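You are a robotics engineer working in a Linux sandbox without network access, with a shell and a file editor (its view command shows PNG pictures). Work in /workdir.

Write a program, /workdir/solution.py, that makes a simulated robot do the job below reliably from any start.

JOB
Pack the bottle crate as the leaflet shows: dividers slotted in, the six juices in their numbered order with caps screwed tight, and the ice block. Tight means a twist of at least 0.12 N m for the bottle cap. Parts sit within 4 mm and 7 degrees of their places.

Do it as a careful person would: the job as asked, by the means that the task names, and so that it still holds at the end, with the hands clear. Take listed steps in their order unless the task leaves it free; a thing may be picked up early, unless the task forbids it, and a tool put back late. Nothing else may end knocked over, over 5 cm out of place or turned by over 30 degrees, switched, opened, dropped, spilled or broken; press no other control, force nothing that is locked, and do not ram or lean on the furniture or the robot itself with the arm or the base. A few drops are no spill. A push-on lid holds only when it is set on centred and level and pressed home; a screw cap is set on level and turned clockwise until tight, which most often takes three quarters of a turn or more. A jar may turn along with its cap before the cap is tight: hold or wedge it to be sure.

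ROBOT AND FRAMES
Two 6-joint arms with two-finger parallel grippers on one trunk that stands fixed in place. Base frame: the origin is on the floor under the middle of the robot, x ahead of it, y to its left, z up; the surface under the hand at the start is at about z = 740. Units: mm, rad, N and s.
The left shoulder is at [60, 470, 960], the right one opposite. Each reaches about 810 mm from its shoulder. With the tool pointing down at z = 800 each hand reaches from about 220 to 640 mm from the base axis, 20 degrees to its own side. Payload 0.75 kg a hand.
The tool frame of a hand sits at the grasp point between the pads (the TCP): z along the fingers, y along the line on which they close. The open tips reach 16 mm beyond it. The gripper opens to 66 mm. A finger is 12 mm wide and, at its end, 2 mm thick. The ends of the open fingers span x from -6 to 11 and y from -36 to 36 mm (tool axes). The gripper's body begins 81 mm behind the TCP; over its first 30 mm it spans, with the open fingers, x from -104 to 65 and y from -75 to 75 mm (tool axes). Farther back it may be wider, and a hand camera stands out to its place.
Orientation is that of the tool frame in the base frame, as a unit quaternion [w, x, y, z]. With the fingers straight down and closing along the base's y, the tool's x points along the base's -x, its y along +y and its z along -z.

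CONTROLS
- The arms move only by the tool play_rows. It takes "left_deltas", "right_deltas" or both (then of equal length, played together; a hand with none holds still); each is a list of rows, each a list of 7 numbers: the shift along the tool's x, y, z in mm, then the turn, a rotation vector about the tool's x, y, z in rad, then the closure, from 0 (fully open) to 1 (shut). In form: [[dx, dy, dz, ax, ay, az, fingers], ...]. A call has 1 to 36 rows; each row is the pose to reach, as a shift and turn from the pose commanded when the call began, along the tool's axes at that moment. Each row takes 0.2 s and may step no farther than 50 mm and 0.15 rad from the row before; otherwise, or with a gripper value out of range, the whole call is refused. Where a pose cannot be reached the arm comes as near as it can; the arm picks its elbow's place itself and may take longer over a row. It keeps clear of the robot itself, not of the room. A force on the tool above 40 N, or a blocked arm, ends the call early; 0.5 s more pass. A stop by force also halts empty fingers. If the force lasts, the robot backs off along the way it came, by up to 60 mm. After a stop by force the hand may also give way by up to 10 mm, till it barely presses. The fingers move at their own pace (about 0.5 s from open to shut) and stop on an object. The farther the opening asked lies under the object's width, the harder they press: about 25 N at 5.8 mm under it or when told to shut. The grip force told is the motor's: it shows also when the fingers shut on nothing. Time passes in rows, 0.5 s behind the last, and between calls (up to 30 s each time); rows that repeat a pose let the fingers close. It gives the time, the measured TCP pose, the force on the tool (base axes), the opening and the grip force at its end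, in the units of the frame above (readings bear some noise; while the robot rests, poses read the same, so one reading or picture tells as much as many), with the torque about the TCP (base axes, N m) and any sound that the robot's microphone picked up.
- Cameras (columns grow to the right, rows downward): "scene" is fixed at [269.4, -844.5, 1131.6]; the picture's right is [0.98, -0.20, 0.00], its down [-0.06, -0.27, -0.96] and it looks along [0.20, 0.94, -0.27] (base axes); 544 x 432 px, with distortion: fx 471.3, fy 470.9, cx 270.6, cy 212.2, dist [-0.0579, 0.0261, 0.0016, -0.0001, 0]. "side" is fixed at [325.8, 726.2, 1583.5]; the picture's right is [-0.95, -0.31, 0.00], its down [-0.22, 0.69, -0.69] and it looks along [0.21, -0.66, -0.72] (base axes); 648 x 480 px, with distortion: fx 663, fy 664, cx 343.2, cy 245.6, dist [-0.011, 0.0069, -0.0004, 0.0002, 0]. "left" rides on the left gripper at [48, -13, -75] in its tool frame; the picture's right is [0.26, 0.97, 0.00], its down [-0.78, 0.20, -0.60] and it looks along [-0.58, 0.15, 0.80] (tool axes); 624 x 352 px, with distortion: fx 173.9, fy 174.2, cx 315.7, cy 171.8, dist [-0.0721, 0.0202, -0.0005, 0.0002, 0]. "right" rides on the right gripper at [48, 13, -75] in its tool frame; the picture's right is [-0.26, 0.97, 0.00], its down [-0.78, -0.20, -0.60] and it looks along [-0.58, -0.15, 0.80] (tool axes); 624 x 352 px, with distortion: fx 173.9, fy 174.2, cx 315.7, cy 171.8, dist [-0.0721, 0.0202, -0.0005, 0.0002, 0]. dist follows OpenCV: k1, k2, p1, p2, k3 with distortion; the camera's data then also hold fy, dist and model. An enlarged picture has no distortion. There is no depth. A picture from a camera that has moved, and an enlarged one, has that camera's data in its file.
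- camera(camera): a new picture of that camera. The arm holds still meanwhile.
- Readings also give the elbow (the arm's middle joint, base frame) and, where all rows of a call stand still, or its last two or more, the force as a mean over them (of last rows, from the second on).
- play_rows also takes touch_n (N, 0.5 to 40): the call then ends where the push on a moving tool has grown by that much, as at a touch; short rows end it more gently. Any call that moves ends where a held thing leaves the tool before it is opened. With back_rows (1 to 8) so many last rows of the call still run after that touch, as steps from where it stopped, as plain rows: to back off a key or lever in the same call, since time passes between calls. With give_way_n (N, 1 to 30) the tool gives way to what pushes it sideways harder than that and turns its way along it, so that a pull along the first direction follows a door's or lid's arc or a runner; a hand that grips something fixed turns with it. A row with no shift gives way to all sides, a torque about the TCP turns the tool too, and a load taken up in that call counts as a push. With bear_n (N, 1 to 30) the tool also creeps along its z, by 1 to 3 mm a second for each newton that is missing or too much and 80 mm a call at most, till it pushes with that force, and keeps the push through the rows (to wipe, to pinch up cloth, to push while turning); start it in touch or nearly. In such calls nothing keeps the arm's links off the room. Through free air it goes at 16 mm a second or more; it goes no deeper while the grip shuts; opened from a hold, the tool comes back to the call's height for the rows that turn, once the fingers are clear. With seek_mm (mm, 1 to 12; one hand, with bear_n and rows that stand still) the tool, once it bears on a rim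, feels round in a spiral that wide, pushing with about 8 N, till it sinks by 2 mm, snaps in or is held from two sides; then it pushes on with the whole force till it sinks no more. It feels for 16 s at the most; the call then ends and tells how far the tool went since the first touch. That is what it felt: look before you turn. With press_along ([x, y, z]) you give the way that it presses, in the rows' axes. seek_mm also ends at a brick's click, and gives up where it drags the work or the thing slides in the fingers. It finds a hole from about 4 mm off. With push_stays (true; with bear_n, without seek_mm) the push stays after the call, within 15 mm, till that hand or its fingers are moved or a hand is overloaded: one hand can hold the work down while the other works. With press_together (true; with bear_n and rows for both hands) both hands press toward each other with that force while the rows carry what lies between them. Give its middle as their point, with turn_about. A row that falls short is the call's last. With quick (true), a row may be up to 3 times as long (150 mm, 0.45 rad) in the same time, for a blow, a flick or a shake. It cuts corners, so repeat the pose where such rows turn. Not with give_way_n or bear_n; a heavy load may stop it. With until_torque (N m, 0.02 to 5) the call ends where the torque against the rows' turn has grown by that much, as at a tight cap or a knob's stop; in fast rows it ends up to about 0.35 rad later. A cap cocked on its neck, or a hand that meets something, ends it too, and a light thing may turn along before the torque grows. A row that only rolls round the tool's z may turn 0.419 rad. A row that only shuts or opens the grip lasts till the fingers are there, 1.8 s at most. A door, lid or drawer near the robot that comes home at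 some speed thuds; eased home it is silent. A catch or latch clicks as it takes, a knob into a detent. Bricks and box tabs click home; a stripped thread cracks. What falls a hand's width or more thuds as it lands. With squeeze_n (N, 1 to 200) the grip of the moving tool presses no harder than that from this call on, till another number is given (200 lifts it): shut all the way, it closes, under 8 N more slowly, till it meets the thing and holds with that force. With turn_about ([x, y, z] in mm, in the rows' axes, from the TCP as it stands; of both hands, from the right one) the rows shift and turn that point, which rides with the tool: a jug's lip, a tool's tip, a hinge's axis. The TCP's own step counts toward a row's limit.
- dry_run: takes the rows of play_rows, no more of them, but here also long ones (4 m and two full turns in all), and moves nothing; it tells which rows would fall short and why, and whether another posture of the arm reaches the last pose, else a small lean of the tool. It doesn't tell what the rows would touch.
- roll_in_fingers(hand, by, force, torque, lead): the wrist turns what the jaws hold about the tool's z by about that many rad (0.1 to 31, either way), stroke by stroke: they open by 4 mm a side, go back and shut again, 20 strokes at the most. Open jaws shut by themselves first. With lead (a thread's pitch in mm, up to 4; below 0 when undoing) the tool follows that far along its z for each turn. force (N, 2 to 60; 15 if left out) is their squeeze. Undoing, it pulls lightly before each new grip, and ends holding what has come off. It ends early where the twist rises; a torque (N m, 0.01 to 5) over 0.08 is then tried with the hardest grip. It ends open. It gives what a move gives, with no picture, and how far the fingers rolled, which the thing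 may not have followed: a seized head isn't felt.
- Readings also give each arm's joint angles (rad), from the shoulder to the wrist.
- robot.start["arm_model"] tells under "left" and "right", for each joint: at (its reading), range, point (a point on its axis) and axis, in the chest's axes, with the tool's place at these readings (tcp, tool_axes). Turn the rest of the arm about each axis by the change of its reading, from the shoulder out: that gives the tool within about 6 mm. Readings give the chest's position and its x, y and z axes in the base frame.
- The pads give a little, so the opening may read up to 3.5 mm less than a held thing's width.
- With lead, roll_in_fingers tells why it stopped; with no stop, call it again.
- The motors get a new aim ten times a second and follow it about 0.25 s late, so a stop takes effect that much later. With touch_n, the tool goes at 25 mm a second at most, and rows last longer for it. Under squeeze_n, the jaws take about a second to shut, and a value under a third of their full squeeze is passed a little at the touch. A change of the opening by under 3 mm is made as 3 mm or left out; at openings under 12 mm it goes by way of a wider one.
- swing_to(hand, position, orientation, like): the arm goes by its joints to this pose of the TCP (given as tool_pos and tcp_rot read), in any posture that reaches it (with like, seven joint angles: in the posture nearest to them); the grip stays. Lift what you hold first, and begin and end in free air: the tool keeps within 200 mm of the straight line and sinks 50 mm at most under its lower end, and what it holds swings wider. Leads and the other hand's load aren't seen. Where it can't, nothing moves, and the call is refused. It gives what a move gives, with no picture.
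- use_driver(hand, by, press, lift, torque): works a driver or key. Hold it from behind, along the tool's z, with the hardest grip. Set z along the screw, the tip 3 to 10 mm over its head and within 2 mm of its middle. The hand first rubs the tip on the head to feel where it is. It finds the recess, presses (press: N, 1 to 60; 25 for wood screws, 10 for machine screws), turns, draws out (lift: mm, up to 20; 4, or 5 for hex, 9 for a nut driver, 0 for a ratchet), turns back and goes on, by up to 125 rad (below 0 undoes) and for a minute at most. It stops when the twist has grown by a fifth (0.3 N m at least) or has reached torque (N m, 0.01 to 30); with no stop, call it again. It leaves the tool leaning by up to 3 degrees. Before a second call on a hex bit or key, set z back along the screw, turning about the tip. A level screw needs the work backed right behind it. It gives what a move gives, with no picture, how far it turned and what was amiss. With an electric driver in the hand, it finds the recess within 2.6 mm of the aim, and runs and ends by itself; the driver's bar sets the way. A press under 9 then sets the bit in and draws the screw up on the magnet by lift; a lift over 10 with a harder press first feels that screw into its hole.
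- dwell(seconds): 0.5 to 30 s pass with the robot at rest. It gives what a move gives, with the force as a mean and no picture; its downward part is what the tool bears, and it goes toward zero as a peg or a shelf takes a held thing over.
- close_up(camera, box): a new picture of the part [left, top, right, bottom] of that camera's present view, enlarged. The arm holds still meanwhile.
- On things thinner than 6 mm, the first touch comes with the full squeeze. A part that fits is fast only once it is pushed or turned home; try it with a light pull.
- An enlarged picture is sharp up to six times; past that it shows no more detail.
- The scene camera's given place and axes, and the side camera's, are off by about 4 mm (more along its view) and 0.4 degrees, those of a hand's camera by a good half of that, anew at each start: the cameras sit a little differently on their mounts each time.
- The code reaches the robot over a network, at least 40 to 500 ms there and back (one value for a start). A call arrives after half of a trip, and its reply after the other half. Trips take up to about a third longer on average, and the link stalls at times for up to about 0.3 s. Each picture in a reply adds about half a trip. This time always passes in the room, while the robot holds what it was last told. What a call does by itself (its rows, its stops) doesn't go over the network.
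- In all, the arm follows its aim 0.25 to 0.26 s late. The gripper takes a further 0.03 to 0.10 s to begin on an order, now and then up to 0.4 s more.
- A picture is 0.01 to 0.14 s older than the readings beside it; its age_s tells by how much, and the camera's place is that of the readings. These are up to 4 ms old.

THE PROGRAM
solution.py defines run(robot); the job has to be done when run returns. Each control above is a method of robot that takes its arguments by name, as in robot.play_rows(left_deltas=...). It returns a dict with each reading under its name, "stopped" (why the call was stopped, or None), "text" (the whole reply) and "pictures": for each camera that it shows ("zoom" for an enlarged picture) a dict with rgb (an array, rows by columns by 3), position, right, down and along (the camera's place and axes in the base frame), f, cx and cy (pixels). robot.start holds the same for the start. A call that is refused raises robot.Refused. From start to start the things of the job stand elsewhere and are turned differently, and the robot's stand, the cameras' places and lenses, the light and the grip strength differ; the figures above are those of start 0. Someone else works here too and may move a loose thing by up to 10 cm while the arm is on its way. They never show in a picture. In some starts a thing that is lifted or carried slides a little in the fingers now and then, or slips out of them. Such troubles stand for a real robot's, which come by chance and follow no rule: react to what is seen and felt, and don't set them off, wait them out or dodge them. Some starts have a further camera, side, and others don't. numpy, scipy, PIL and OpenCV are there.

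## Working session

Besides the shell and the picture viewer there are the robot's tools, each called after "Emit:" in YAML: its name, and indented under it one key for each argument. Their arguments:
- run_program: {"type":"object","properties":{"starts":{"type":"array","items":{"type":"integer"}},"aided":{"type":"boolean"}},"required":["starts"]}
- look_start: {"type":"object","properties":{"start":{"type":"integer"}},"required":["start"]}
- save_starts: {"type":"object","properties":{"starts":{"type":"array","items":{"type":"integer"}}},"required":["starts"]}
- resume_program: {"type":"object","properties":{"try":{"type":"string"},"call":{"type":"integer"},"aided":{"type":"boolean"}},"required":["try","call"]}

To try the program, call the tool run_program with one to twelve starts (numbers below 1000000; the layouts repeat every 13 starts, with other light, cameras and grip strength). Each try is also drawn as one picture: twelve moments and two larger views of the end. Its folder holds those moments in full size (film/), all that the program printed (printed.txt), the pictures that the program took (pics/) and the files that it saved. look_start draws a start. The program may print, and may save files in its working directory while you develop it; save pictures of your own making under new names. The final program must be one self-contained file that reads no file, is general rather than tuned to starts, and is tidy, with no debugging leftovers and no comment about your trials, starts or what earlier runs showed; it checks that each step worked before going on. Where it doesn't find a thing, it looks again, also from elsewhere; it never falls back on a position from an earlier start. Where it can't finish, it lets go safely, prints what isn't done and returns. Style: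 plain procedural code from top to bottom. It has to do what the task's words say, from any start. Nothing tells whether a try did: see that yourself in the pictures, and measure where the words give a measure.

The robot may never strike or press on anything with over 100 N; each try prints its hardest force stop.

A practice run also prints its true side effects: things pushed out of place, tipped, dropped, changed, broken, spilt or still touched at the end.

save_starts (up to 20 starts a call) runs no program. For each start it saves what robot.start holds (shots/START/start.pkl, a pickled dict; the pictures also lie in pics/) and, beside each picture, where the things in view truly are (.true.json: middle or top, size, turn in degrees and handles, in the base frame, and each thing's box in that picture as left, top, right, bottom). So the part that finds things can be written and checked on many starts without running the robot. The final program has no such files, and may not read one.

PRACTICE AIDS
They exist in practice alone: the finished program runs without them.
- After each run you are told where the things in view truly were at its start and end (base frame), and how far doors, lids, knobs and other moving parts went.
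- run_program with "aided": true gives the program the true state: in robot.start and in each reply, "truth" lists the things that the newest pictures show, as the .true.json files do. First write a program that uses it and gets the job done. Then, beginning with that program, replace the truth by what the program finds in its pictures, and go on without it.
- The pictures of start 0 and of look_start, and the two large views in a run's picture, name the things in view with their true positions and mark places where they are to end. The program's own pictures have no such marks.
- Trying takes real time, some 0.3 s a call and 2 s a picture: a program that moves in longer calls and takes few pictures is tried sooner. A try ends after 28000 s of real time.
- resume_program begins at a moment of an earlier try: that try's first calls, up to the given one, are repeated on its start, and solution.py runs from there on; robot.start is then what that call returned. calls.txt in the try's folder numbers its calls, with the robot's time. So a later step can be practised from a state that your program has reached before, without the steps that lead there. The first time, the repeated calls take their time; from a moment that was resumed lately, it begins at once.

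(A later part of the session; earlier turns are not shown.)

```bash
cd /workdir && ls && ls src dev runs && wc -l src/*.py dev/*.py && cat build.py && cat dev/harness.py dev/t2.py
```

```text
build.py
dev
dump.py
dump2.py
m.png
mont.py
pics
runs
shots
solution.py
src
start0
truth.py
dev:
004_start0.pkl
004_start13.pkl
__pycache__
c1.py
c2.py
c3.py
cal0.pkl
d1.py
exp.py
f1.py
f2.py
fit1.py
fit2.py
fit3.py
g1.py
g2.py
grid.py
harness.py
k1.py
kin.py
lib.py
m1.py
m2.py
m3.py
t1.py
t2.py
v1.py
v2.py
vis0.py

runs:
002_start0
003_start0
004_start0
004_start13
005_start0
006_start0
007_start0
008_start10
008_start11
008_start12
008_start14
008_start15
008_start16
008_start17
008_start18
008_start19
008_start7
008_start8
008_start9
009_start0
009_start1
009_start2
009_start7
010_start0

src:
p1_base.py
p2_shapes.py
p3_fit.py
p4_arm.py
p5_plan.py
p6_calibrate.py
p7_find.py
p8_survey.py
pa_look.py
pb_grip.py
pc_hands.py
pz_job.py
   157 src/p1_base.py
   170 src/p2_shapes.py
   190 src/p3_fit.py
   174 src/p4_arm.py
   197 src/p5_plan.py
    78 src/p6_calibrate.py
   113 src/p7_find.py
   111 src/p8_survey.py
   143 src/pa_look.py
   120 src/pb_grip.py
   175 src/pc_hands.py
   118 src/pz_job.py
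     8 dev/c1.py
    20 dev/c2.py
     8 dev/c3.py
    18 dev/d1.py
    82 dev/exp.py
    14 dev/f1.py
    41 dev/f2.py
    17 dev/fit1.py
    26 dev/fit2.py
    10 dev/fit3.py
     9 dev/g1.py
    10 dev/g2.py
    18 dev/grid.py
    66 dev/harness.py
    20 dev/k1.py
    54 dev/kin.py
    42 dev/lib.py
     4 dev/m1.py
    10 dev/m2.py
    39 dev/m3.py
     5 dev/t1.py
     6 dev/t2.py
     4 dev/v1.py
    11 dev/v2.py
    89 dev/vis0.py
  2377 total
import glob,sys,re
src=''.join(open(f).read() for f in sorted(glob.glob('/workdir/src/p*.py')))
if len(sys.argv)>1 and sys.argv[1]=='final':
    src=''.join(l for l in src.splitlines(True) if '#DBG' not in l)
else:
    src+=open('/workdir/dev/harness.py').read()
    if len(sys.argv)>1: src+=open(sys.argv[1]).read()
compile(src,'solution.py','exec')
open('/workdir/solution.py','w').write(src);print(len(src.splitlines()),'lines')


# ================= development harness
import pickle as _pk, time as _tm, traceback as _tb, os as _os, json as _js
np.set_printoptions(precision=1, suppress=True, linewidth=200)
_out = open('out.txt', 'w')
_S = dict(n=0, truth=None, pics=0)
def _fmt(a):
    if isinstance(a, float): return '%.2f' % a
    if isinstance(a, np.ndarray) and a.shape == (4, 4): return '<%.1f %.1f %.1f y%.1f t%.1f>' % (*a[:3, 3], yaw_of(a) / DEG, min(tilt_of(a), PI - tilt_of(a)) / DEG)
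    return str(a)
def trace(*a):
    print('#%d t%.0f c%.0f' % (_S['n'], link.get('now', {}).get('t', 0), _tm.process_time()), *[_fmt(x) for x in a], file=_out, flush=True)
class _Proxy:
    def __init__(s, r): s._r = r; s.start = r.start; s.Refused = r.Refused
    def __getattr__(s, k):
        f = getattr(s._r, k)
        def g(**kw):
            _S['n'] += 1
            r = f(**kw)
            if r.get('truth'): _S['truth'] = r['truth']
            if r.get('stopped'): trace('STOPPED', k, r['stopped'])
            for key in r:
                if 'sound' in key: trace('SOUND', r[key])
            return r
        return g
def checkpoint(tag):
    _pk.dump(dict(arms=arms, world=world, link={k: v for k, v in link.items() if k not in ('robot', 'now', 'views', 'lens')}), open('state_%d.pkl' % _S['n'], 'wb'))
    trace('CHECKPOINT', tag)
def restore(robot, path):
    d = _pk.load(open(path, 'rb')); arms.update(d['arms']); world.clear(); world.update(d['world']); link.update(d['link']); link.update(robot=robot, now=robot.start)
    _S['n'] = int(path.split('_')[-1][:-4])
def draw(view, things, others=()):
    img = (255 * (view['rgb'] / 255.) ** 0.7).astype(np.uint8)
    oo = [t for t in things if t['kind'] in SOLIDS] + [o for o in others if all(o.get('name') != t.get('name') for t in things)]
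    for t in things:
        e = seen_edges(view, t, oo)
        if len(e):
            for x, y in project_edges(view, t['T'], e)[2].round().astype(int): img[y, x] = (0, 255, 0) if t['kind'] in ('crate', 'rack', 'cap') else (255, 0, 255)
    return img
def show(tag, views, things, others=()):
    _S['pics'] += 1
    ims = [draw(v, things, others) for v in views]; h = max(i.shape[0] for i in ims)
    cv2.imwrite('o%03d_%d_%s.jpg' % (_S['pics'], _S['n'], tag.replace(' ', '')), np.hstack([np.pad(i, ((0, h - i.shape[0]), (0, 0), (0, 0))) for i in ims])[..., ::-1], [1, 92])
def keep(tag, obj):
    def slim(o):
        if isinstance(o, dict): return {k: slim(v) for k, v in o.items() if k not in ('gradients', 'colours') and not isinstance(k, tuple)}
        if isinstance(o, (list, tuple)): return type(o)(slim(v) for v in o)
        return o
    _pk.dump(slim(obj), open('k_%d_%s.pkl' % (_S['n'], tag.replace(' ', '')), 'wb'))
_KIND = {'bottle crate': 'crate', 'long divider': 'long', 'short divider': 'short', 'ice block': 'ice', 'juice bottle': 'bottle', 'bottle cap': 'cap'}
def truth_error(thing):
    L = _S['truth'] or []
    L = [t for t in (L['things'] if isinstance(L, dict) else L) if _KIND.get(t['name']) == thing['kind']]
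    if not L: return ''
    c = apply(thing['T'], (0, 0, HEIGHT[thing['kind']] / 2)); t = min(L, key=lambda t: norm(c - t['centre']))
    return 'TRUE %s y%s t%s err %s %.1f' % (t['centre'], t['yaw'], t['tilt'], c - t['centre'], wrap(yaw_of(thing['T']) / DEG - t['yaw'], 90 if thing['kind'] == 'bottle' else 180))
_run = run
def run(robot):
    robot = _Proxy(robot); _S['truth'] = robot.start.get('truth')
    try:
        dev_run(robot)
    except Exception:
        trace('EXC', _tb.format_exc()); print('EXC', _tb.format_exc()[-300:])
    trace('END')
def dev_run(robot): _run(robot)
def dev_run(robot):
    restore(robot,'/workdir/runs/009_start%d/state_46.pkl'%START)
    for name, y in RACK_SLOTS.items(): world[name].update(base="rack", seat=shift(0, y, 6))
    bring_crate_near(); checkpoint('crate')
    bring_rack_near(); checkpoint('rack')
START=0
```

```bash
cd /workdir && cat src/p1_base.py src/p2_shapes.py
```

```text
"""Pack the juice crate: dividers, bottles, caps and ice block, in the leaflet's order.

Lengths are in mm, angles in rad, poses are 4 x 4 matrices in the base frame.
"""
import heapq
import itertools
import math

import cv2
import numpy as np
from scipy.spatial import cKDTree
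from scipy.spatial.distance import cdist
from scipy.spatial.transform import Rotation

cv2.setNumThreads(1)


class Trouble(Exception):
    """A step did not work out."""


# ---------------------------------------------------------------- geometry

PI = math.pi
DEG = PI / 180


def rot_y(a):
    c, s = math.cos(a), math.sin(a)
    return np.array([[c, 0, s], [0, 1, 0], [-s, 0, c]])


def rot_z(a):
    c, s = math.cos(a), math.sin(a)
    return np.array([[c, -s, 0], [s, c, 0], [0, 0, 1]])


def rot(vector):
    return cv2.Rodrigues(np.asarray(vector, float))[0]


def rotvec(R):
    v = np.array([R[2, 1] - R[1, 2], R[0, 2] - R[2, 0], R[1, 0] - R[0, 1]]) / 2
    s, c = math.sqrt(v @ v), (R[0, 0] + R[1, 1] + R[2, 2] - 1) / 2
    if c < -0.9:
        return Rotation.from_matrix(R[:3, :3]).as_rotvec()
    return v if s < 1e-9 else v * (math.atan2(s, c) / s)


def pose(R=None, p=(0, 0, 0)):
    T = np.eye(4)
    T[:3, 3] = p
    if R is not None:
        T[:3, :3] = R
    return T


def shift(x, y, z):
    return pose(None, (x, y, z))


def upright(x, y, z, yaw=0.0):
    return pose(rot_z(yaw), (x, y, z))


def inv(T):
    return pose(T[:3, :3].T, -T[:3, :3].T @ T[:3, 3])


def apply(T, P):
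    return np.dot(P, T[:3, :3].T) + T[:3, 3]


def nudge(T, step, pivot):
    """T turned by step[3:] about the pivot and shifted by step[:3]."""
    R = rot(step[3:])
    return pose(R, pivot + step[:3] - R @ pivot) @ T


def between(A, B, f):
    return pose(A[:3, :3] @ rot(f * rotvec(A[:3, :3].T @ B[:3, :3])), A[:3, 3] + f * (B[:3, 3] - A[:3, 3]))


def norm(v):
    return math.sqrt(np.dot(v, v))


def cross(a, b):
    return a[..., [1, 2, 0]] * b[..., [2, 0, 1]] - a[..., [2, 0, 1]] * b[..., [1, 2, 0]]


def wrap(a, period=2 * PI):
    return (a + period / 2) % period - period / 2


def yaw_of(T):
    return math.atan2(T[1, 0] - T[0, 1], T[0, 0] + T[1, 1])


def tilt_of(T):
    return math.acos(min(1.0, T[2, 2]))


def angle_between(A, B):
    return norm(rotvec(A[:3, :3].T @ B[:3, :3]))


def tool_at(p, heading=0.0, lean=0.0):
    """A tool that points down and leans its fingers toward the heading, its camera behind them."""
    return pose(rot_z(heading) @ rot_y(PI - lean), p)


# ---------------------------------------------------------------- the arms' kinematics

SIDE = {"left": 1.0, "right": -1.0}
OTHER = {"left": "right", "right": "left"}
SHOULDER = {hand: np.array([60.0, 470.0 * s, 960.0]) for hand, s in SIDE.items()}
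UPPER, BEND, FORE, WRIST = 305.85, 0.19595, 300.0, 199.7
Q_LOW = np.array([-2.9, -1.7, 0.1, -2.6, 0.25, -2.9])
Q_HIGH = np.array([2.9, 1.19, 3.0, 2.6, 2.12, 2.9])
REACH = 599.0
OPENING = 66.0
TIP, PAD = 16.0, 10.0


def chain(hand, q):
    """Tool pose, elbow and wrist at the six joint angles."""
    s = -SIDE[hand]
    waist = rot_z(s * q[0])
    elbow = SHOULDER[hand] + waist @ rot_y(q[1] + BEND)[:, 2] * UPPER
    fore = waist @ rot_y(q[1] + q[2])
    wrist = elbow + fore[:, 2] * FORE
    R = fore @ rot_z(s * q[3]) @ rot_y(q[4]) @ rot_z(s * q[5])
    return pose(R, wrist + R[:, 2] * WRIST), elbow, wrist


def forward(hand, q):
    return chain(hand, q)[0]


def inverse(hand, T, reach=REACH):
    """Joint angles for a tool pose, with the wrist bent downward; None if there are none."""
    s = -SIDE[hand]
    d = T[:3, 3] - T[:3, 2] * WRIST - SHOULDER[hand]
    out = math.hypot(d[0], d[1])
    span = math.hypot(out, d[2])
    if span > reach or out < 130:
        return None
    heading = math.atan2(d[1], d[0])
    bend = math.acos(min(1.0, (span ** 2 - UPPER ** 2 - FORE ** 2) / (2 * UPPER * FORE)))
    upper = math.atan2(out, d[2]) - math.atan2(FORE * math.sin(bend), UPPER + FORE * math.cos(bend))
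    M = (rot_z(heading) @ rot_y(upper + bend)).T @ T[:3, :3]
    q = np.array([s * heading, upper - BEND, bend + BEND, s * math.atan2(M[1, 2], M[0, 2]),
                  math.acos(max(-1.0, min(1.0, M[2, 2]))), s * math.atan2(M[2, 1], -M[2, 0])])
    return q if reach > REACH or ((q > Q_LOW).all() and (q < Q_HIGH).all()) else None


# ---------------------------------------------------------------- the things' shapes
# Each thing's frame lies in the middle of its foot, z up. The crate has its ice
# compartment toward +x and its label toward -y.

TABLE = 740.0
FLOOR = 6.0
CELLS = {n + 1: (-72.0 + 56 * (n % 3), -28.0 + 56 * (n // 3)) for n in range(6)}
SEATS = {"long": [upright(-16, 0, FLOOR)],
         "short": [upright(-44, 0, FLOOR, PI / 2), upright(12, 0, FLOOR, PI / 2)],
         "ice": [upright(85, 0, FLOOR, PI / 2)]}
RACK_SLOTS = {"short a": -36.0, "short b": 0.0, "long": 36.0}
HALF_LENGTH = {"long": 81.5, "short": 53.5, "ice": 50.0}
HEIGHT = {"crate": 66.0, "long": 58.0, "short": 58.0, "bottle": 128.0, "cap": 16.0, "ice": 88.0, "rack": 22.0}
CAP_RADIUS = 16.5
NECK_RADIUS = 13.3


def block(x0, x1, y0, y1, z0, z1):
    return [[x0, y0, z0], [x1, y1, z1]]


def centred(hx, hy, z0, z1):
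    return block(-hx, hx, -hy, hy, z0, z1)


RAILS = [block(-50, 50, y + s * 5.5 - 3, y + s * 5.5 + 3, 6, 22) for y in RACK_SLOTS.values() for s in (-1, 1)]
SOLIDS = {kind: np.array(blocks, float) for kind, blocks in {
    "crate": [block(-106, 106, -62, -54, 0, 66), block(-106, 106, 54, 62, 0, 66), block(-106, -98, -62, 62, 0, 66),
              block(98, 106, -62, 62, 0, 66), block(66, 72, -62, 62, 0, 66), centred(106, 62, 0, FLOOR)],
    "rack": [centred(60.3, 53.2, 0, 6)] + RAILS,
    "long": [centred(81.5, 2, 0, 58)],
    "short": [centred(53.5, 2, 0, 58)],
    "ice": [centred(49, 10, 0, 87)],
    "bottle": [centred(23.3, 15, 0, 89), centred(15, 23.3, 0, 89), centred(20.3, 20.3, 0, 89), centred(15, 15, 88, 96),
               centred(11.8, 5, 88, 128), centred(5, 11.8, 88, 128), centred(9, 9, 88, 128)],
    "cap": [centred(15, 6.3, 0, 16), centred(6.3, 15, 0, 16), centred(11.5, 11.5, 0, 16)],
}.items()}
EXTENT = {kind: norm(blocks[:, 1].max(0) - blocks[:, 0].min(0)) / 2 for kind, blocks in SOLIDS.items()}

# Slices of a finger: from z, to z, half width, inner face, outer face (beyond the half opening).
FINGER = [(8, 16, 7.5, 0, 5.5), (0, 8, 10, 0.8, 9), (-12, 0, 14, 1.6, 15), (-28, -12, 19.5, 2.8, 21),
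          (-60, -28, 28, 4.4, 28), (-78, -60, 22, 7, 28)]
FINGER_X = 3.0
HAND_BODY = np.array([block(-25, 25, -75, 75, -100, -75), block(-112, 35, -24, 24, -140, -95), block(40, 64, -25, 25, -95, -70),
                      block(-34, 34, -34, 34, -230, -95)], float)


def finger_blocks(width):
    return np.array([block(FINGER_X - hx, FINGER_X + hx, *sorted((s * (width / 2 + a), s * (width / 2 + b))), z0, z1)
                     for z0, z1, hx, a, b in FINGER for s in (-1, 1)])


def segment(a, b, step=3.0):
    """Points along a straight edge, each followed by the edge's direction."""
    a, b = np.array(a, float), np.array(b, float)
    n = max(1, int(norm(b - a) / step))
    return np.hstack([a + (np.arange(n)[:, None] + 0.5) / n * (b - a), np.ones((n, 1)) * (b - a) / norm(b - a)])


def finger_edges():
    """The outline of the open fingers as their own camera sees it."""
    parts = []
    for s in (-1, 1):
        far, near = np.array([-1.88, s * 33.26, TIP]), np.array([8.55, s * 33.26, TIP])
        far_edge, near_edge = np.array([-0.322, s * 0.08, -1]), np.array([0.193, s * 0.468, -1])
        parts += [segment(far + 3 * far_edge, far + 22 * far_edge, 0.7), segment(near + near_edge, near + 22 * near_edge, 0.7),
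                  segment(0.85 * far + 0.15 * near, 0.1 * far + 0.9 * near, 0.4)]
    return np.vstack(parts)


def outline(half, radius, z, step=2.5):
    """Points round a level square with rounded corners (a circle if half == radius)."""
    core, parts = half - radius, []
    n = max(2, int(radius * PI / 2 / step))
    for k in range(4):
        a = (np.arange(n) + 0.5) / n * PI / 2
        arc = np.c_[core + radius * np.cos(a), core + radius * np.sin(a), np.full(n, z), -np.sin(a), np.cos(a), np.zeros(n)]
        part = np.vstack([arc, segment((half, -core, z), (half, core, z), step)]) if core else arc
        parts.append((part.reshape(-1, 3) @ rot_z(k * PI / 2).T).reshape(-1, 6))
    return np.vstack(parts)


def facing(edge, eye, rise=0.0):
    """The part of an outline whose wall, sloping inward by rise, is turned to the eye."""
    normal = np.c_[edge[:, 4], -edge[:, 3], np.full(len(edge), rise)]
    sight = eye - edge[:, :3]
    return edge[(normal * sight).sum(1) > 0.06 * np.linalg.norm(sight, axis=1)]


def rounded_silhouette(a, b, radius, eye, outward=(), step=2.5):
    """Where the eye's rays graze a cylinder from a to b, on the side given by the outward directions."""
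    a, b = np.array(a, float), np.array(b, float)
    axis = (b - a) / norm(b - a)
    to_eye = eye - a - axis * ((eye - a) @ axis)
    if norm(to_eye) < 1.05 * radius:
        return []
    u, c = to_eye / norm(to_eye), radius / norm(to_eye)
    normals = [c * u + s * math.sqrt(1 - c * c) * cross(axis, u) for s in (-1, 1)]
    return [segment(a + radius * n, b + radius * n, step) for n in normals if all(n @ o >= 0 for o in outward)]


def box_edges(lo, hi, step=3.0, margin=2.0):
    parts = []
    for i in range(3):
        if hi[i] - lo[i] > 3 * margin:
            for u in (lo, hi):
                for v in (lo, hi):
                    a = np.zeros(3)
                    a[(i + 1) % 3], a[(i + 2) % 3] = u[(i + 1) % 3], v[(i + 2) % 3]
                    parts.append(segment(a + np.eye(3)[i] * (lo[i] + margin), a + np.eye(3)[i] * (hi[i] - margin), step))
    return parts


def plate_edges(kind):
    h, parts = HALF_LENGTH[kind], []
    slots, z0, z1 = ((-28, 28), 30, 54) if kind == "long" else ((0,), 4, 28)
    stops = [-h] + list(slots) + [h]
    broken = [(a + 5, b - 5) for a, b in zip(stops, stops[1:])]
    for y in (-2, 2):
        parts += [segment((a, y, 58), (b, y, 58)) for a, b in (broken if kind == "long" else [(4 - h, h - 4)])]
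        parts += [segment((a, y, 0), (b, y, 0)) for a, b in (broken if kind == "short" else [(4 - h, h - 4)])]
        parts += [segment((x, y, 4), (x, y, 54), 2.0) for x in (-h, h)]
    return parts


def crate_edges():
    parts = box_edges((-106, -62, 0), (106, 62, 66))
    parts += [segment((-96, y, 66), (96, y, 66)) for y in (-54, 54)]
    return parts + [segment((x, -52, 66), (x, 52, 66)) for x in (-98, 66, 72, 98)]


def rack_edges():
    parts = box_edges((-60.3, -53.2, 0), (60.3, 53.2, 6))
    return parts + [segment((lo[0] + 2, y, 22), (hi[0] - 2, y, 22), 5.0) for lo, hi in RAILS for y in (lo[1], hi[1])]


SHARP_EDGES = {"crate": np.vstack(crate_edges()), "rack": np.vstack(rack_edges()),
               "long": np.vstack(plate_edges("long")), "short": np.vstack(plate_edges("short"))}
BODY_CORNER = 10.0
BOTTLE_RINGS = [(outline(23.4, BODY_CORNER, 1.0), 0.0), (outline(24.1, BODY_CORNER, 47.6), 0.0), (outline(24.1, BODY_CORNER, 85.7), 0.0),
                (outline(15.3, 15.3, 104.3), 0.5)]
SHOULDER_RING, NECK_TOP = outline(23.4, BODY_CORNER, 90.0), outline(12.9, 12.9, 127.8, 1.5)
CAP_TOP, CAP_FOOT = outline(16.4, 16.4, 15.7, 1.5), outline(16.5, 16.5, 0.2, 1.5)
ICE_ROUND = 5.0


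def edges_of(kind, eye):
    """Edge points of a thing as seen from the eye, both in the thing's frame."""
    if kind in SHARP_EDGES:
        return SHARP_EDGES[kind]
    if kind == "cap":
        return np.vstack([CAP_TOP, facing(CAP_FOOT, eye)] + rounded_silhouette((0, 0, 1), (0, 0, 15), CAP_RADIUS, eye, (), 1.5))
    if kind == "bottle":
        parts = [NECK_TOP, facing(SHOULDER_RING * (1, 1, 1, -1, -1, 1), eye, 0.0)] + [facing(ring, eye, rise) for ring, rise in BOTTLE_RINGS]
        parts += rounded_silhouette((0, 0, 108), (0, 0, 126), NECK_RADIUS, eye)
        c = 23.5 - BODY_CORNER
        for x in (-1, 1):
            for y in (-1, 1):
                parts += rounded_silhouette((c * x, c * y, 5), (c * x, c * y, 88), BODY_CORNER, eye, ((x, 0, 0), (0, y, 0)))
        return np.vstack(parts)
    half, middle, axes, parts = np.array([50, 11, 44]) - ICE_ROUND, np.array([0, 0, 44]), np.eye(3), []
    for i in range(3):
        for s in (-1, 1):
            for t in (-1, 1):
                u, v = s * axes[(i + 1) % 3], t * axes[(i + 2) % 3]
                a = middle + (u + v) * half
                parts += rounded_silhouette(a - axes[i] * half, a + axes[i] * half, ICE_ROUND, eye, (u, v), 2.0)
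    return np.vstack(parts)
```

```bash
cd /workdir && cat src/p3_fit.py src/p4_arm.py
```

```text
# ---------------------------------------------------------------- fitting shapes to pictures
# A view is a picture with its camera's pose "T"; a thing has a "kind" and a pose "T".
# Both carry "slack": how far (mm, rad) the fit may shift and turn them.

STANDING = (8, 8, 0.3, 0.002, 0.002, 0.15)
LOOSE = (8, 8, 8, 0.15, 0.15, 0.15)
FIXED = (0.01,) * 3 + (1e-4,) * 3
CALIBRATED = (1.2, 1.2, 1.2, 0.004, 0.004, 0.004)
UNCALIBRATED = (12, 12, 12, 0.07, 0.07, 0.07)


def pixels(view, P):
    Y = apply(inv(view["T"]), P)
    return Y[..., :2] / np.maximum(Y[..., 2:], 1.0) * view["f"] + view["c"], Y


def in_frame(view, u, Y, margin=3):
    h, w = view["rgb"].shape[:2]
    return (Y[..., 2] > 20) & (u[..., 0] > margin) & (u[..., 0] < w - 1 - margin) & (u[..., 1] > margin) & (u[..., 1] < h - 1 - margin)


def grid_pixels(view, grid, P):
    """Row and column, in the picture with a rim of one pixel, of the points P shifted to each place of the grid."""
    back = inv(view["T"])
    x, y, z = apply(back, grid).T.astype(np.float32)[..., None] + (back[:3, :3] @ P.T).astype(np.float32)[:, None]
    scale = np.float32(view["f"]) / np.maximum(z, np.float32(0.01))
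    return tuple(np.clip(v * scale + np.float32(c + 1.5), 0, size + 1).astype(np.int32)
                 for v, c, size in zip((y, x), view["c"][::-1], view["rgb"].shape))


def lookup(image, u):
    u = np.asarray(u, np.float32)
    return cv2.remap(image, u[..., 0], u[..., 1], cv2.INTER_LINEAR, borderValue=0)


def gradients(view):
    if "gradients" not in view:
        soft = np.log(cv2.GaussianBlur(view["rgb"].astype(np.float32), (0, 0), 0.8) + 25)
        view["gradients"] = cv2.Sobel(soft, cv2.CV_32F, 1, 0) / 8, cv2.Sobel(soft, cv2.CV_32F, 0, 1) / 8
    return view["gradients"]


def hidden(P, eye, T, blocks, shrink=0.3):
    """Which points have one of the blocks between them and the eye."""
    back = inv(T)
    eye = apply(back, eye)
    d = (apply(back, P) - eye).T[:, None]
    d = 1 / np.where(np.abs(d) < 1e-9, 1e-9, d).astype(np.float32)
    a, b = ((side - eye).T[..., None].astype(np.float32) * d for side in (blocks[:, 0] + shrink, blocks[:, 1] - shrink))
    enter, leave = np.minimum(a, b).max(0), np.maximum(a, b).min(0)
    return ((np.minimum(leave, 1) > enter) & (leave > 0)).any(0)


def unhidden(view, P, others):
    """Which points lie in the picture, behind neither the hands nor the other things."""
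    eye = view["T"][:3, 3]
    seen = in_frame(view, *pixels(view, P))
    for T, blocks in view["hands"]:
        seen[seen] = ~hidden(P[seen], eye, view["T"] @ T, blocks, -1.0)
    if seen.any():
        middle = P.mean(0)
        ray, size = middle - eye, np.linalg.norm(P - middle, axis=1).max()
        for other in others:
            d = other["T"][:3, 3] + other["T"][:3, 2] * HEIGHT[other["kind"]] / 2 - eye
            if norm(d - ray * min(max(d @ ray / (ray @ ray), 0), 1)) < size + EXTENT[other["kind"]]:
                seen[seen] = ~hidden(P[seen], eye, other["T"], SOLIDS[other["kind"]])
    return seen


def seen_edges(view, thing, others):
    edges = thing["edges"] if "edges" in thing else edges_of(thing["kind"], apply(inv(thing["T"]), view["T"][:3, 3]))
    return edges[unhidden(view, apply(thing["T"], edges[:, :3]), others)]


def project_edges(view, T, edges):
    P = apply(T, edges[:, :3])
    u, Y = pixels(view, P)
    t = pixels(view, P + 0.5 * edges[:, 3:] @ T[:3, :3].T)[0] - u
    t /= np.linalg.norm(t, axis=1, keepdims=True) + 1e-9
    return P, Y, u, np.c_[-t[:, 1], t[:, 0]]


def match_edges(view, u, n, reach):
    """Distance along each normal to the likeliest edge of that direction, and that edge's strength."""
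    s = np.arange(-reach, reach + 0.01, 0.5 if reach < 7 else 1.0)
    gx, gy = (lookup(g, u[:, None] + s[None, :, None] * n[:, None]) for g in gradients(view))
    nx, ny = n[:, None, :1].astype(np.float32), n[:, None, 1:].astype(np.float32)
    across, along = (np.sqrt(g * g @ np.ones(3, np.float32)) for g in (gx * nx + gy * ny, gy * nx - gx * ny))
    strength = np.maximum(across - along, 0)
    strength[:, 1:-1] *= (across[:, 1:-1] >= across[:, :-2]) & (across[:, 1:-1] > across[:, 2:])
    strength[:, [0, -1]] = 0
    merit = np.minimum(strength, 0.05 + 0.1 * strength) * np.exp(-0.5 * (s / (0.7 * reach)) ** 2)
    i, j = np.arange(len(u)), np.clip(merit.argmax(1), 1, len(s) - 2)
    curve = np.minimum(across[i, j - 1] - 2 * across[i, j] + across[i, j + 1], -1e-9)
    return s[j] + (s[1] - s[0]) * np.clip(0.5 * (across[i, j - 1] - across[i, j + 1]) / curve, -1, 1), strength[i, j]


def fit(views, things, others=(), reaches=(10, 8, 6, 4, 3, 2.5, 2.5)):
    """Move views and things, within their slack, till the things' edges lie on the pictures' edges.

    Each thing gets a "score" (the share of its visible edges that was found), a "count" of
    visible edge points and a "spread" (the uncertainty of its pose).
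    """
    items = list(views) + list(things)
    others = [t for t in things if t["kind"] in SOLIDS] + [o for o in others if all(o.get("name") != t.get("name") for t in things)]
    pivots = [apply(v["T"], (0, 0, 90)) for v in views] + [apply(t["T"], (0, 0, HEIGHT.get(t["kind"], 0) / 2)) for t in things]
    prior = 1 / np.concatenate([item["slack"] for item in items]) ** 2
    moved, edges = np.zeros(len(prior)), {}
    for turn, reach in enumerate(reaches):
        rows, errors, weights, owners = [], [], [], []
        for i, view in enumerate(views):
            for k, thing in enumerate(things, len(views)):
                if turn % 3 == 0:
                    edges[i, k] = seen_edges(view, thing, others)
                if len(edges[i, k]) < 3:
                    continue
                P, Y, u, n = project_edges(view, thing["T"], edges[i, k])
                error, strength = match_edges(view, u, n, reach)
                G = (np.c_[n, -(n * Y[:, :2]).sum(1) / Y[:, 2]] * view["f"] / Y[:, 2:]) @ view["T"][:3, :3].T
                J = np.zeros((len(P), len(prior)))
                J[:, 6 * i:6 * i + 6] = -np.c_[G, cross(P - pivots[i], G)]
                J[:, 6 * k:6 * k + 6] = np.c_[G, cross(P - pivots[k], G)]
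                rows.append(J)
                errors.append(error)
                weights.append(np.clip((strength - 0.005) / 0.012, 0, 1))
                owners.append(np.full(len(P), k))
        if not rows:
            for thing in things:
                thing.update(score=0.0, count=0, spread=np.array(thing["slack"], float))
            return
        J, error, weight, owner = np.vstack(rows), np.concatenate(errors), np.concatenate(weights), np.concatenate(owners)
        step = np.zeros(len(prior))
        for scale in (0.6, 0.45, 0.35, 0.3):
            w = 0.5 * weight / (1 + ((error - J @ step) / (scale * reach + 0.3)) ** 2) ** 2
            H = (J.T * w) @ J + np.diag(prior)
            step = np.linalg.solve(H, (J.T * w) @ error - prior * moved)
        moved += step
        for k, item in enumerate(items):
            item["T"] = nudge(item["T"], step[6 * k:6 * k + 6], pivots[k])
            pivots[k] = pivots[k] + step[6 * k:6 * k + 3]
    found = weight * (np.abs(error - J @ step) < 1.3)
    spread = np.sqrt(np.diag(np.linalg.inv(H)))
    for k, thing in enumerate(things, len(views)):
        count = int((owner == k).sum())
        thing.update(score=float(found[owner == k].sum() / max(count, 20)), count=count, spread=spread[6 * k:6 * k + 6])


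def edge_maps(view, blur):
    """Edge strength for eight directions, smeared so that a near miss counts."""
    if ("maps", blur) not in view:
        gx, gy = gradients(view)
        xx, xy, yy = (cv2.transform(p, np.ones((1, 3))) for p in (gx * gx, gx * gy, gy * gy))
        maps = []
        for a in np.arange(8) * PI / 8:
            across = np.maximum(xx * math.cos(a) ** 2 + xy * math.sin(2 * a) + yy * math.sin(a) ** 2, 0)
            strength = np.clip(np.sqrt(across) - 1.5 * np.sqrt(np.maximum(xx + yy - across, 0)) - 0.003, 0, 0.03) / 0.03
            strength = cv2.dilate(strength, np.ones((2 * blur - 1, 2 * blur - 1), np.uint8))
            maps.append(cv2.GaussianBlur(strength, (0, 0), blur))
        maps = np.array(maps)
        view["maps", blur] = np.pad((maps - 0.6 * maps.mean(0)).astype(np.float16), ((0, 0), (1, 1), (1, 1)))
    return view["maps", blur]


def sweep(views, thing, radius, yaws=(0.0,), others=(), step=2.0, blur=2, keep=3, parts=None):
    """The likeliest poses of a thing, slid over the table within the radius and turned by the yaws."""
    line = np.arange(-(radius // step), radius // step + 1) * step
    grid = np.array([(x, y, 0) for x in line for y in line if x * x + y * y <= radius ** 2 + 1])
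    others = [o for o in others if o.get("name") != thing.get("name")]
    found = []
    for yaw in yaws:
        T = nudge(thing["T"], np.array([0, 0, 0, 0, 0, yaw]), thing["T"][:3, 3])
        group = [dict(kind=kind, T=T @ offset) for kind, offset in parts or [(thing["kind"], np.eye(4))]]
        total, count = np.zeros(len(grid)), 0
        for view in views:
            for member in group:
                edges = seen_edges(view, member, group + others)
                edges = edges[::1 + len(edges) * len(group) // 130]
                if len(edges):
                    P, _, _, n = project_edges(view, member["T"], edges)
                    direction = np.rint(np.arctan2(n[:, 1], n[:, 0]) / (PI / 8)).astype(int) % 8
                    total += edge_maps(view, blur)[(direction, *grid_pixels(view, grid, P))].sum(1, dtype=np.float32)
                    count += len(edges)
        total /= count + 20
        for _ in range(keep):
            best = total.argmax()
            found.append((total[best], shift(*grid[best]) @ T))
            total[np.linalg.norm(grid - grid[best], axis=1) < 2.5 * step] = -1
    return [T for _, T in sorted(found, key=lambda item: -item[0])[:keep]]


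# ---------------------------------------------------------------- moving the arms
# The motors' readings differ from the true joint angles by an "offset" per joint. The joints
# also sag and stick, so every command is set ahead of the wanted angles by that much.

MOUNT = {"left": pose(rot([-0.5436, -0.4197, 1.2653]), [47.46, -12.39, -74.52]),
         "right": pose(rot([-0.4477, -0.5841, 1.7595]), [47.29, 12.31, -75.47])}
MASS = {"bottle": 0.22, "ice": 0.17, "long": 0.02, "short": 0.02, "cap": 0.0, "crate": 0.0}

link = {}
arms = {}
world = {}


def connect(robot):
    link.update(robot=robot, now=robot.start, clutter=np.zeros((0, 3)))
    world.clear()
    for hand in SIDE:
        aim = pose(Rotation.from_quat(np.roll(robot.start[hand + "_tcp_rot"], -1)).as_matrix(), robot.start[hand + "_tool_pos"])
        arms[hand] = dict(offset=np.zeros(6), mount=MOUNT[hand], aim=aim, aim_known=False, closure=0.0, held=None, grip=None)


def call(control, **arguments):
    try:
        link["now"] = getattr(link["robot"], control)(**arguments)
    except link["robot"].Refused as refusal:
        raise Trouble(f"{control} was refused: {refusal}") from None
    return link["now"]


def width(hand):
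    return link["now"][hand + "_width"]


def joints(hand):
    """True joint angles: the readings, sharpened by the finer reading of the tool's place, and their offsets."""
    q = np.delete(np.array(link["now"][hand + "_joint angles"], float), 2)
    p = forward(hand, q)[:3, 3]
    J = np.array([(forward(hand, q + d)[:3, 3] - p) / 1e-4 for d in 1e-4 * np.eye(6)]).T
    return q + J.T @ np.linalg.solve(J @ J.T + 1e4 * np.eye(3), link["now"][hand + "_tool_pos"] - p) + arms[hand]["offset"]


def tool(hand):
    return forward(hand, joints(hand))


def sag_and_friction(hand, q):
    """By how much each joint hangs under its load, and by how much it trails either way."""
    T, elbow, wrist = chain(hand, q)
    out = np.append((wrist - SHOULDER[hand])[:2], 0)
    load = MASS[world[arms[hand]["held"]]["kind"]] if arms[hand]["held"] else 0.0
    weights = ((0.88, elbow), (0.4, wrist), (0.9, wrist + 70 * T[:3, 2]), (load, T[:3, 3]))
    shoulder_load, elbow_load = (9.81e-3 * sum(m * (p - o) @ out / norm(out) for m, p in weights) for o in (SHOULDER[hand], elbow))
    return (np.array([0, 2.55 * shoulder_load, 2.1 * elbow_load, 0, 1.5, 0]) / 1000,
            np.array([1.5, 1.5 * shoulder_load, 1.6 * max(elbow_load, 1.0), 3, 3, 2.5]) / 1000)


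def play(hand, aims, **options):
    """Send commanded poses as rows; tells why the arm was stopped, or None."""
    arm, poses = arms[hand], []
    for aim in aims:
        last = poses[-1] if poses else arm["aim"]
        n = int(max(norm(aim[:3, 3] - last[:3, 3]) / 48, angle_between(aim, last) / 0.122)) + 1
        poses += [between(last, aim, (i + 1) / n) for i in range(n)]
    while poses:
        first = arm["aim"]
        count = next((i for i, T in enumerate(poses) if i == 36 or angle_between(first, T) > 2.0), len(poses))
        part, poses = poses[:count], poses[count:]
        steps = [inv(first) @ T for T in part]
        rows = [[*map(float, D[:3, 3]), *map(float, rotvec(D)), arm["closure"]] for D in steps]
        stopped = call("play_rows", **{hand + "_deltas": rows}, **options)["stopped"]
        arm["aim"] = part[-1]
        if stopped:
            reached = forward(hand, joints(hand) - arm["offset"])
            way = [between(A, B, f) for A, B in zip([first] + part, part) for f in np.linspace(0, 1, 30)]
            arm.update(aim=min(way, key=lambda T: norm(T[:3, 3] - reached[:3, 3])), aim_known=False)
            return stopped
    return None


def follow(hand, path, **options):
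    """Lead the arm through these true joint angles."""
    arm, q, aims = arms[hand], joints(hand), []
    sag, friction = sag_and_friction(hand, q)
    aimed = inverse(hand, arm["aim"], np.inf)
    lead = np.zeros(6) if aimed is None else np.clip((aimed + arm["offset"] - q + sag) / friction, -1, 1)
    for goal in path:
        lead, q = np.clip(lead + (goal - q) / 0.0015, -1, 1), goal
        sag, friction = sag_and_friction(hand, q)
        command = q - arm["offset"] - sag + lead * friction
        command[2] = max(command[2], BEND + 0.1)
        aims.append(forward(hand, command))
    return play(hand, aims, **options)


def fix_aim(hand):
    """After a stop the commanded pose is only guessed; a swing on the spot makes it known again."""
    arm, q = arms[hand], joints(hand)
    if not arm["aim_known"]:
        q = q - arm["offset"] - sag_and_friction(hand, q)[0]
        aim = forward(hand, q)
        call("swing_to", hand=hand, position=aim[:3, 3].tolist(), like=np.insert(q, 2, 0).tolist(),
             orientation=np.roll(Rotation.from_matrix(aim[:3, :3]).as_quat(), 1).tolist())
        arm.update(aim=aim, aim_known=True)


def slide(hand, goal, step=25.0, **options):
    """Move the tool on a straight line."""
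    start = tool(hand)
    n = int(max(norm(goal[:3, 3] - start[:3, 3]) / step, angle_between(start, goal) / 0.09)) + 1
    path = [inverse(hand, between(start, goal, (i + 1) / n), REACH + 5) for i in range(n)]
    if any(q is None for q in path):
        raise Trouble(f"the {hand} arm does not reach")
    return follow(hand, path, **options)


def settle(hand, goal, within=0.8, tries=3):
    for _ in range(tries):
        if norm(tool(hand)[:3, 3] - goal[:3, 3]) > within or angle_between(tool(hand), goal) > 0.008:
            slide(hand, goal)


def set_fingers(hand, opening, **options):
    arms[hand]["closure"] = float(np.clip(1 - opening / OPENING, 0, 1))
    play(hand, [arms[hand]["aim"]], **options)
    return width(hand)


# ---------------------------------------------------------------- taking pictures

def camera_pose(hand, q):
    return forward(hand, q) @ arms[hand]["mount"]


def hand_blocks(hand, eye_pose):
    return inv(eye_pose) @ tool(hand), np.vstack([finger_blocks(width(hand)), HAND_BODY])


def zoom(hand, box):
    """An undistorted view of that part of a hand camera's picture."""
    picture = link["robot"].close_up(camera=hand, box=[int(v) for v in box])["pictures"]["zoom"]
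    u, _, vt = np.linalg.svd(np.array([picture["right"], picture["down"], picture["along"]], float).T)
    read = inverse(hand, pose(u @ vt, picture["position"]) @ inv(MOUNT[hand]), np.inf)
    T = camera_pose(hand, read + arms[hand]["offset"])
    return dict(rgb=picture["rgb"], f=picture["f"], c=np.array([picture["cx"], picture["cy"]]), T=T, believed=T, hand=hand, read=read,
                slack=CALIBRATED, hands=[(inv(arms[hand]["mount"]), finger_blocks(width(hand))), hand_blocks(OTHER[hand], T)])


def zoom_on(hand, points, margin=12.0):
    """A view that holds these points, with a margin in mm round them."""
    lens = link["robot"].start["pictures"][hand]
    size = np.array(lens["rgb"].shape[1::-1])
    Y = apply(inv(camera_pose(hand, joints(hand))), points)
    Y[:, 2] = np.maximum(Y[:, 2], 40)
    x = np.clip(Y[:, :2] / Y[:, 2:], -1.6, 1.6)
    r2 = (x * x).sum(1, keepdims=True)
    u = x * (1 + lens["dist"][0] * r2 + lens["dist"][1] * r2 * r2) * lens["f"] + (lens["cx"], lens["cy"])
    pad = margin * lens["f"] / Y[:, 2:]
    low, high = (u - pad).min(0), (u + pad).max(0)
    half = size / 2 * np.clip(((high - low) / size).max(), 1 / 6, 0.7)
    middle = np.clip((low + high) / 2, half, size - half)
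    return zoom(hand, [*(middle - half), *(middle + half)])


def corners(thing):
    low, high = SOLIDS[thing["kind"]][:, 0].min(0), SOLIDS[thing["kind"]][:, 1].max(0)
    return apply(thing["T"], [(x, y, z) for x in (low[0], high[0]) for y in (low[1], high[1]) for z in (low[2], high[2])])


def looking_at(hand, point, heading, lean, distance, roll=0.0):
    """The tool pose that has the point in the part of the picture that the fingers leave free."""
    T = tool_at((0, 0, 0), heading, lean) @ upright(0, 0, 0, roll)
    return shift(*(np.asarray(point) - apply(T @ arms[hand]["mount"], distance * np.array([0, -0.45, 0.89])))) @ T
```

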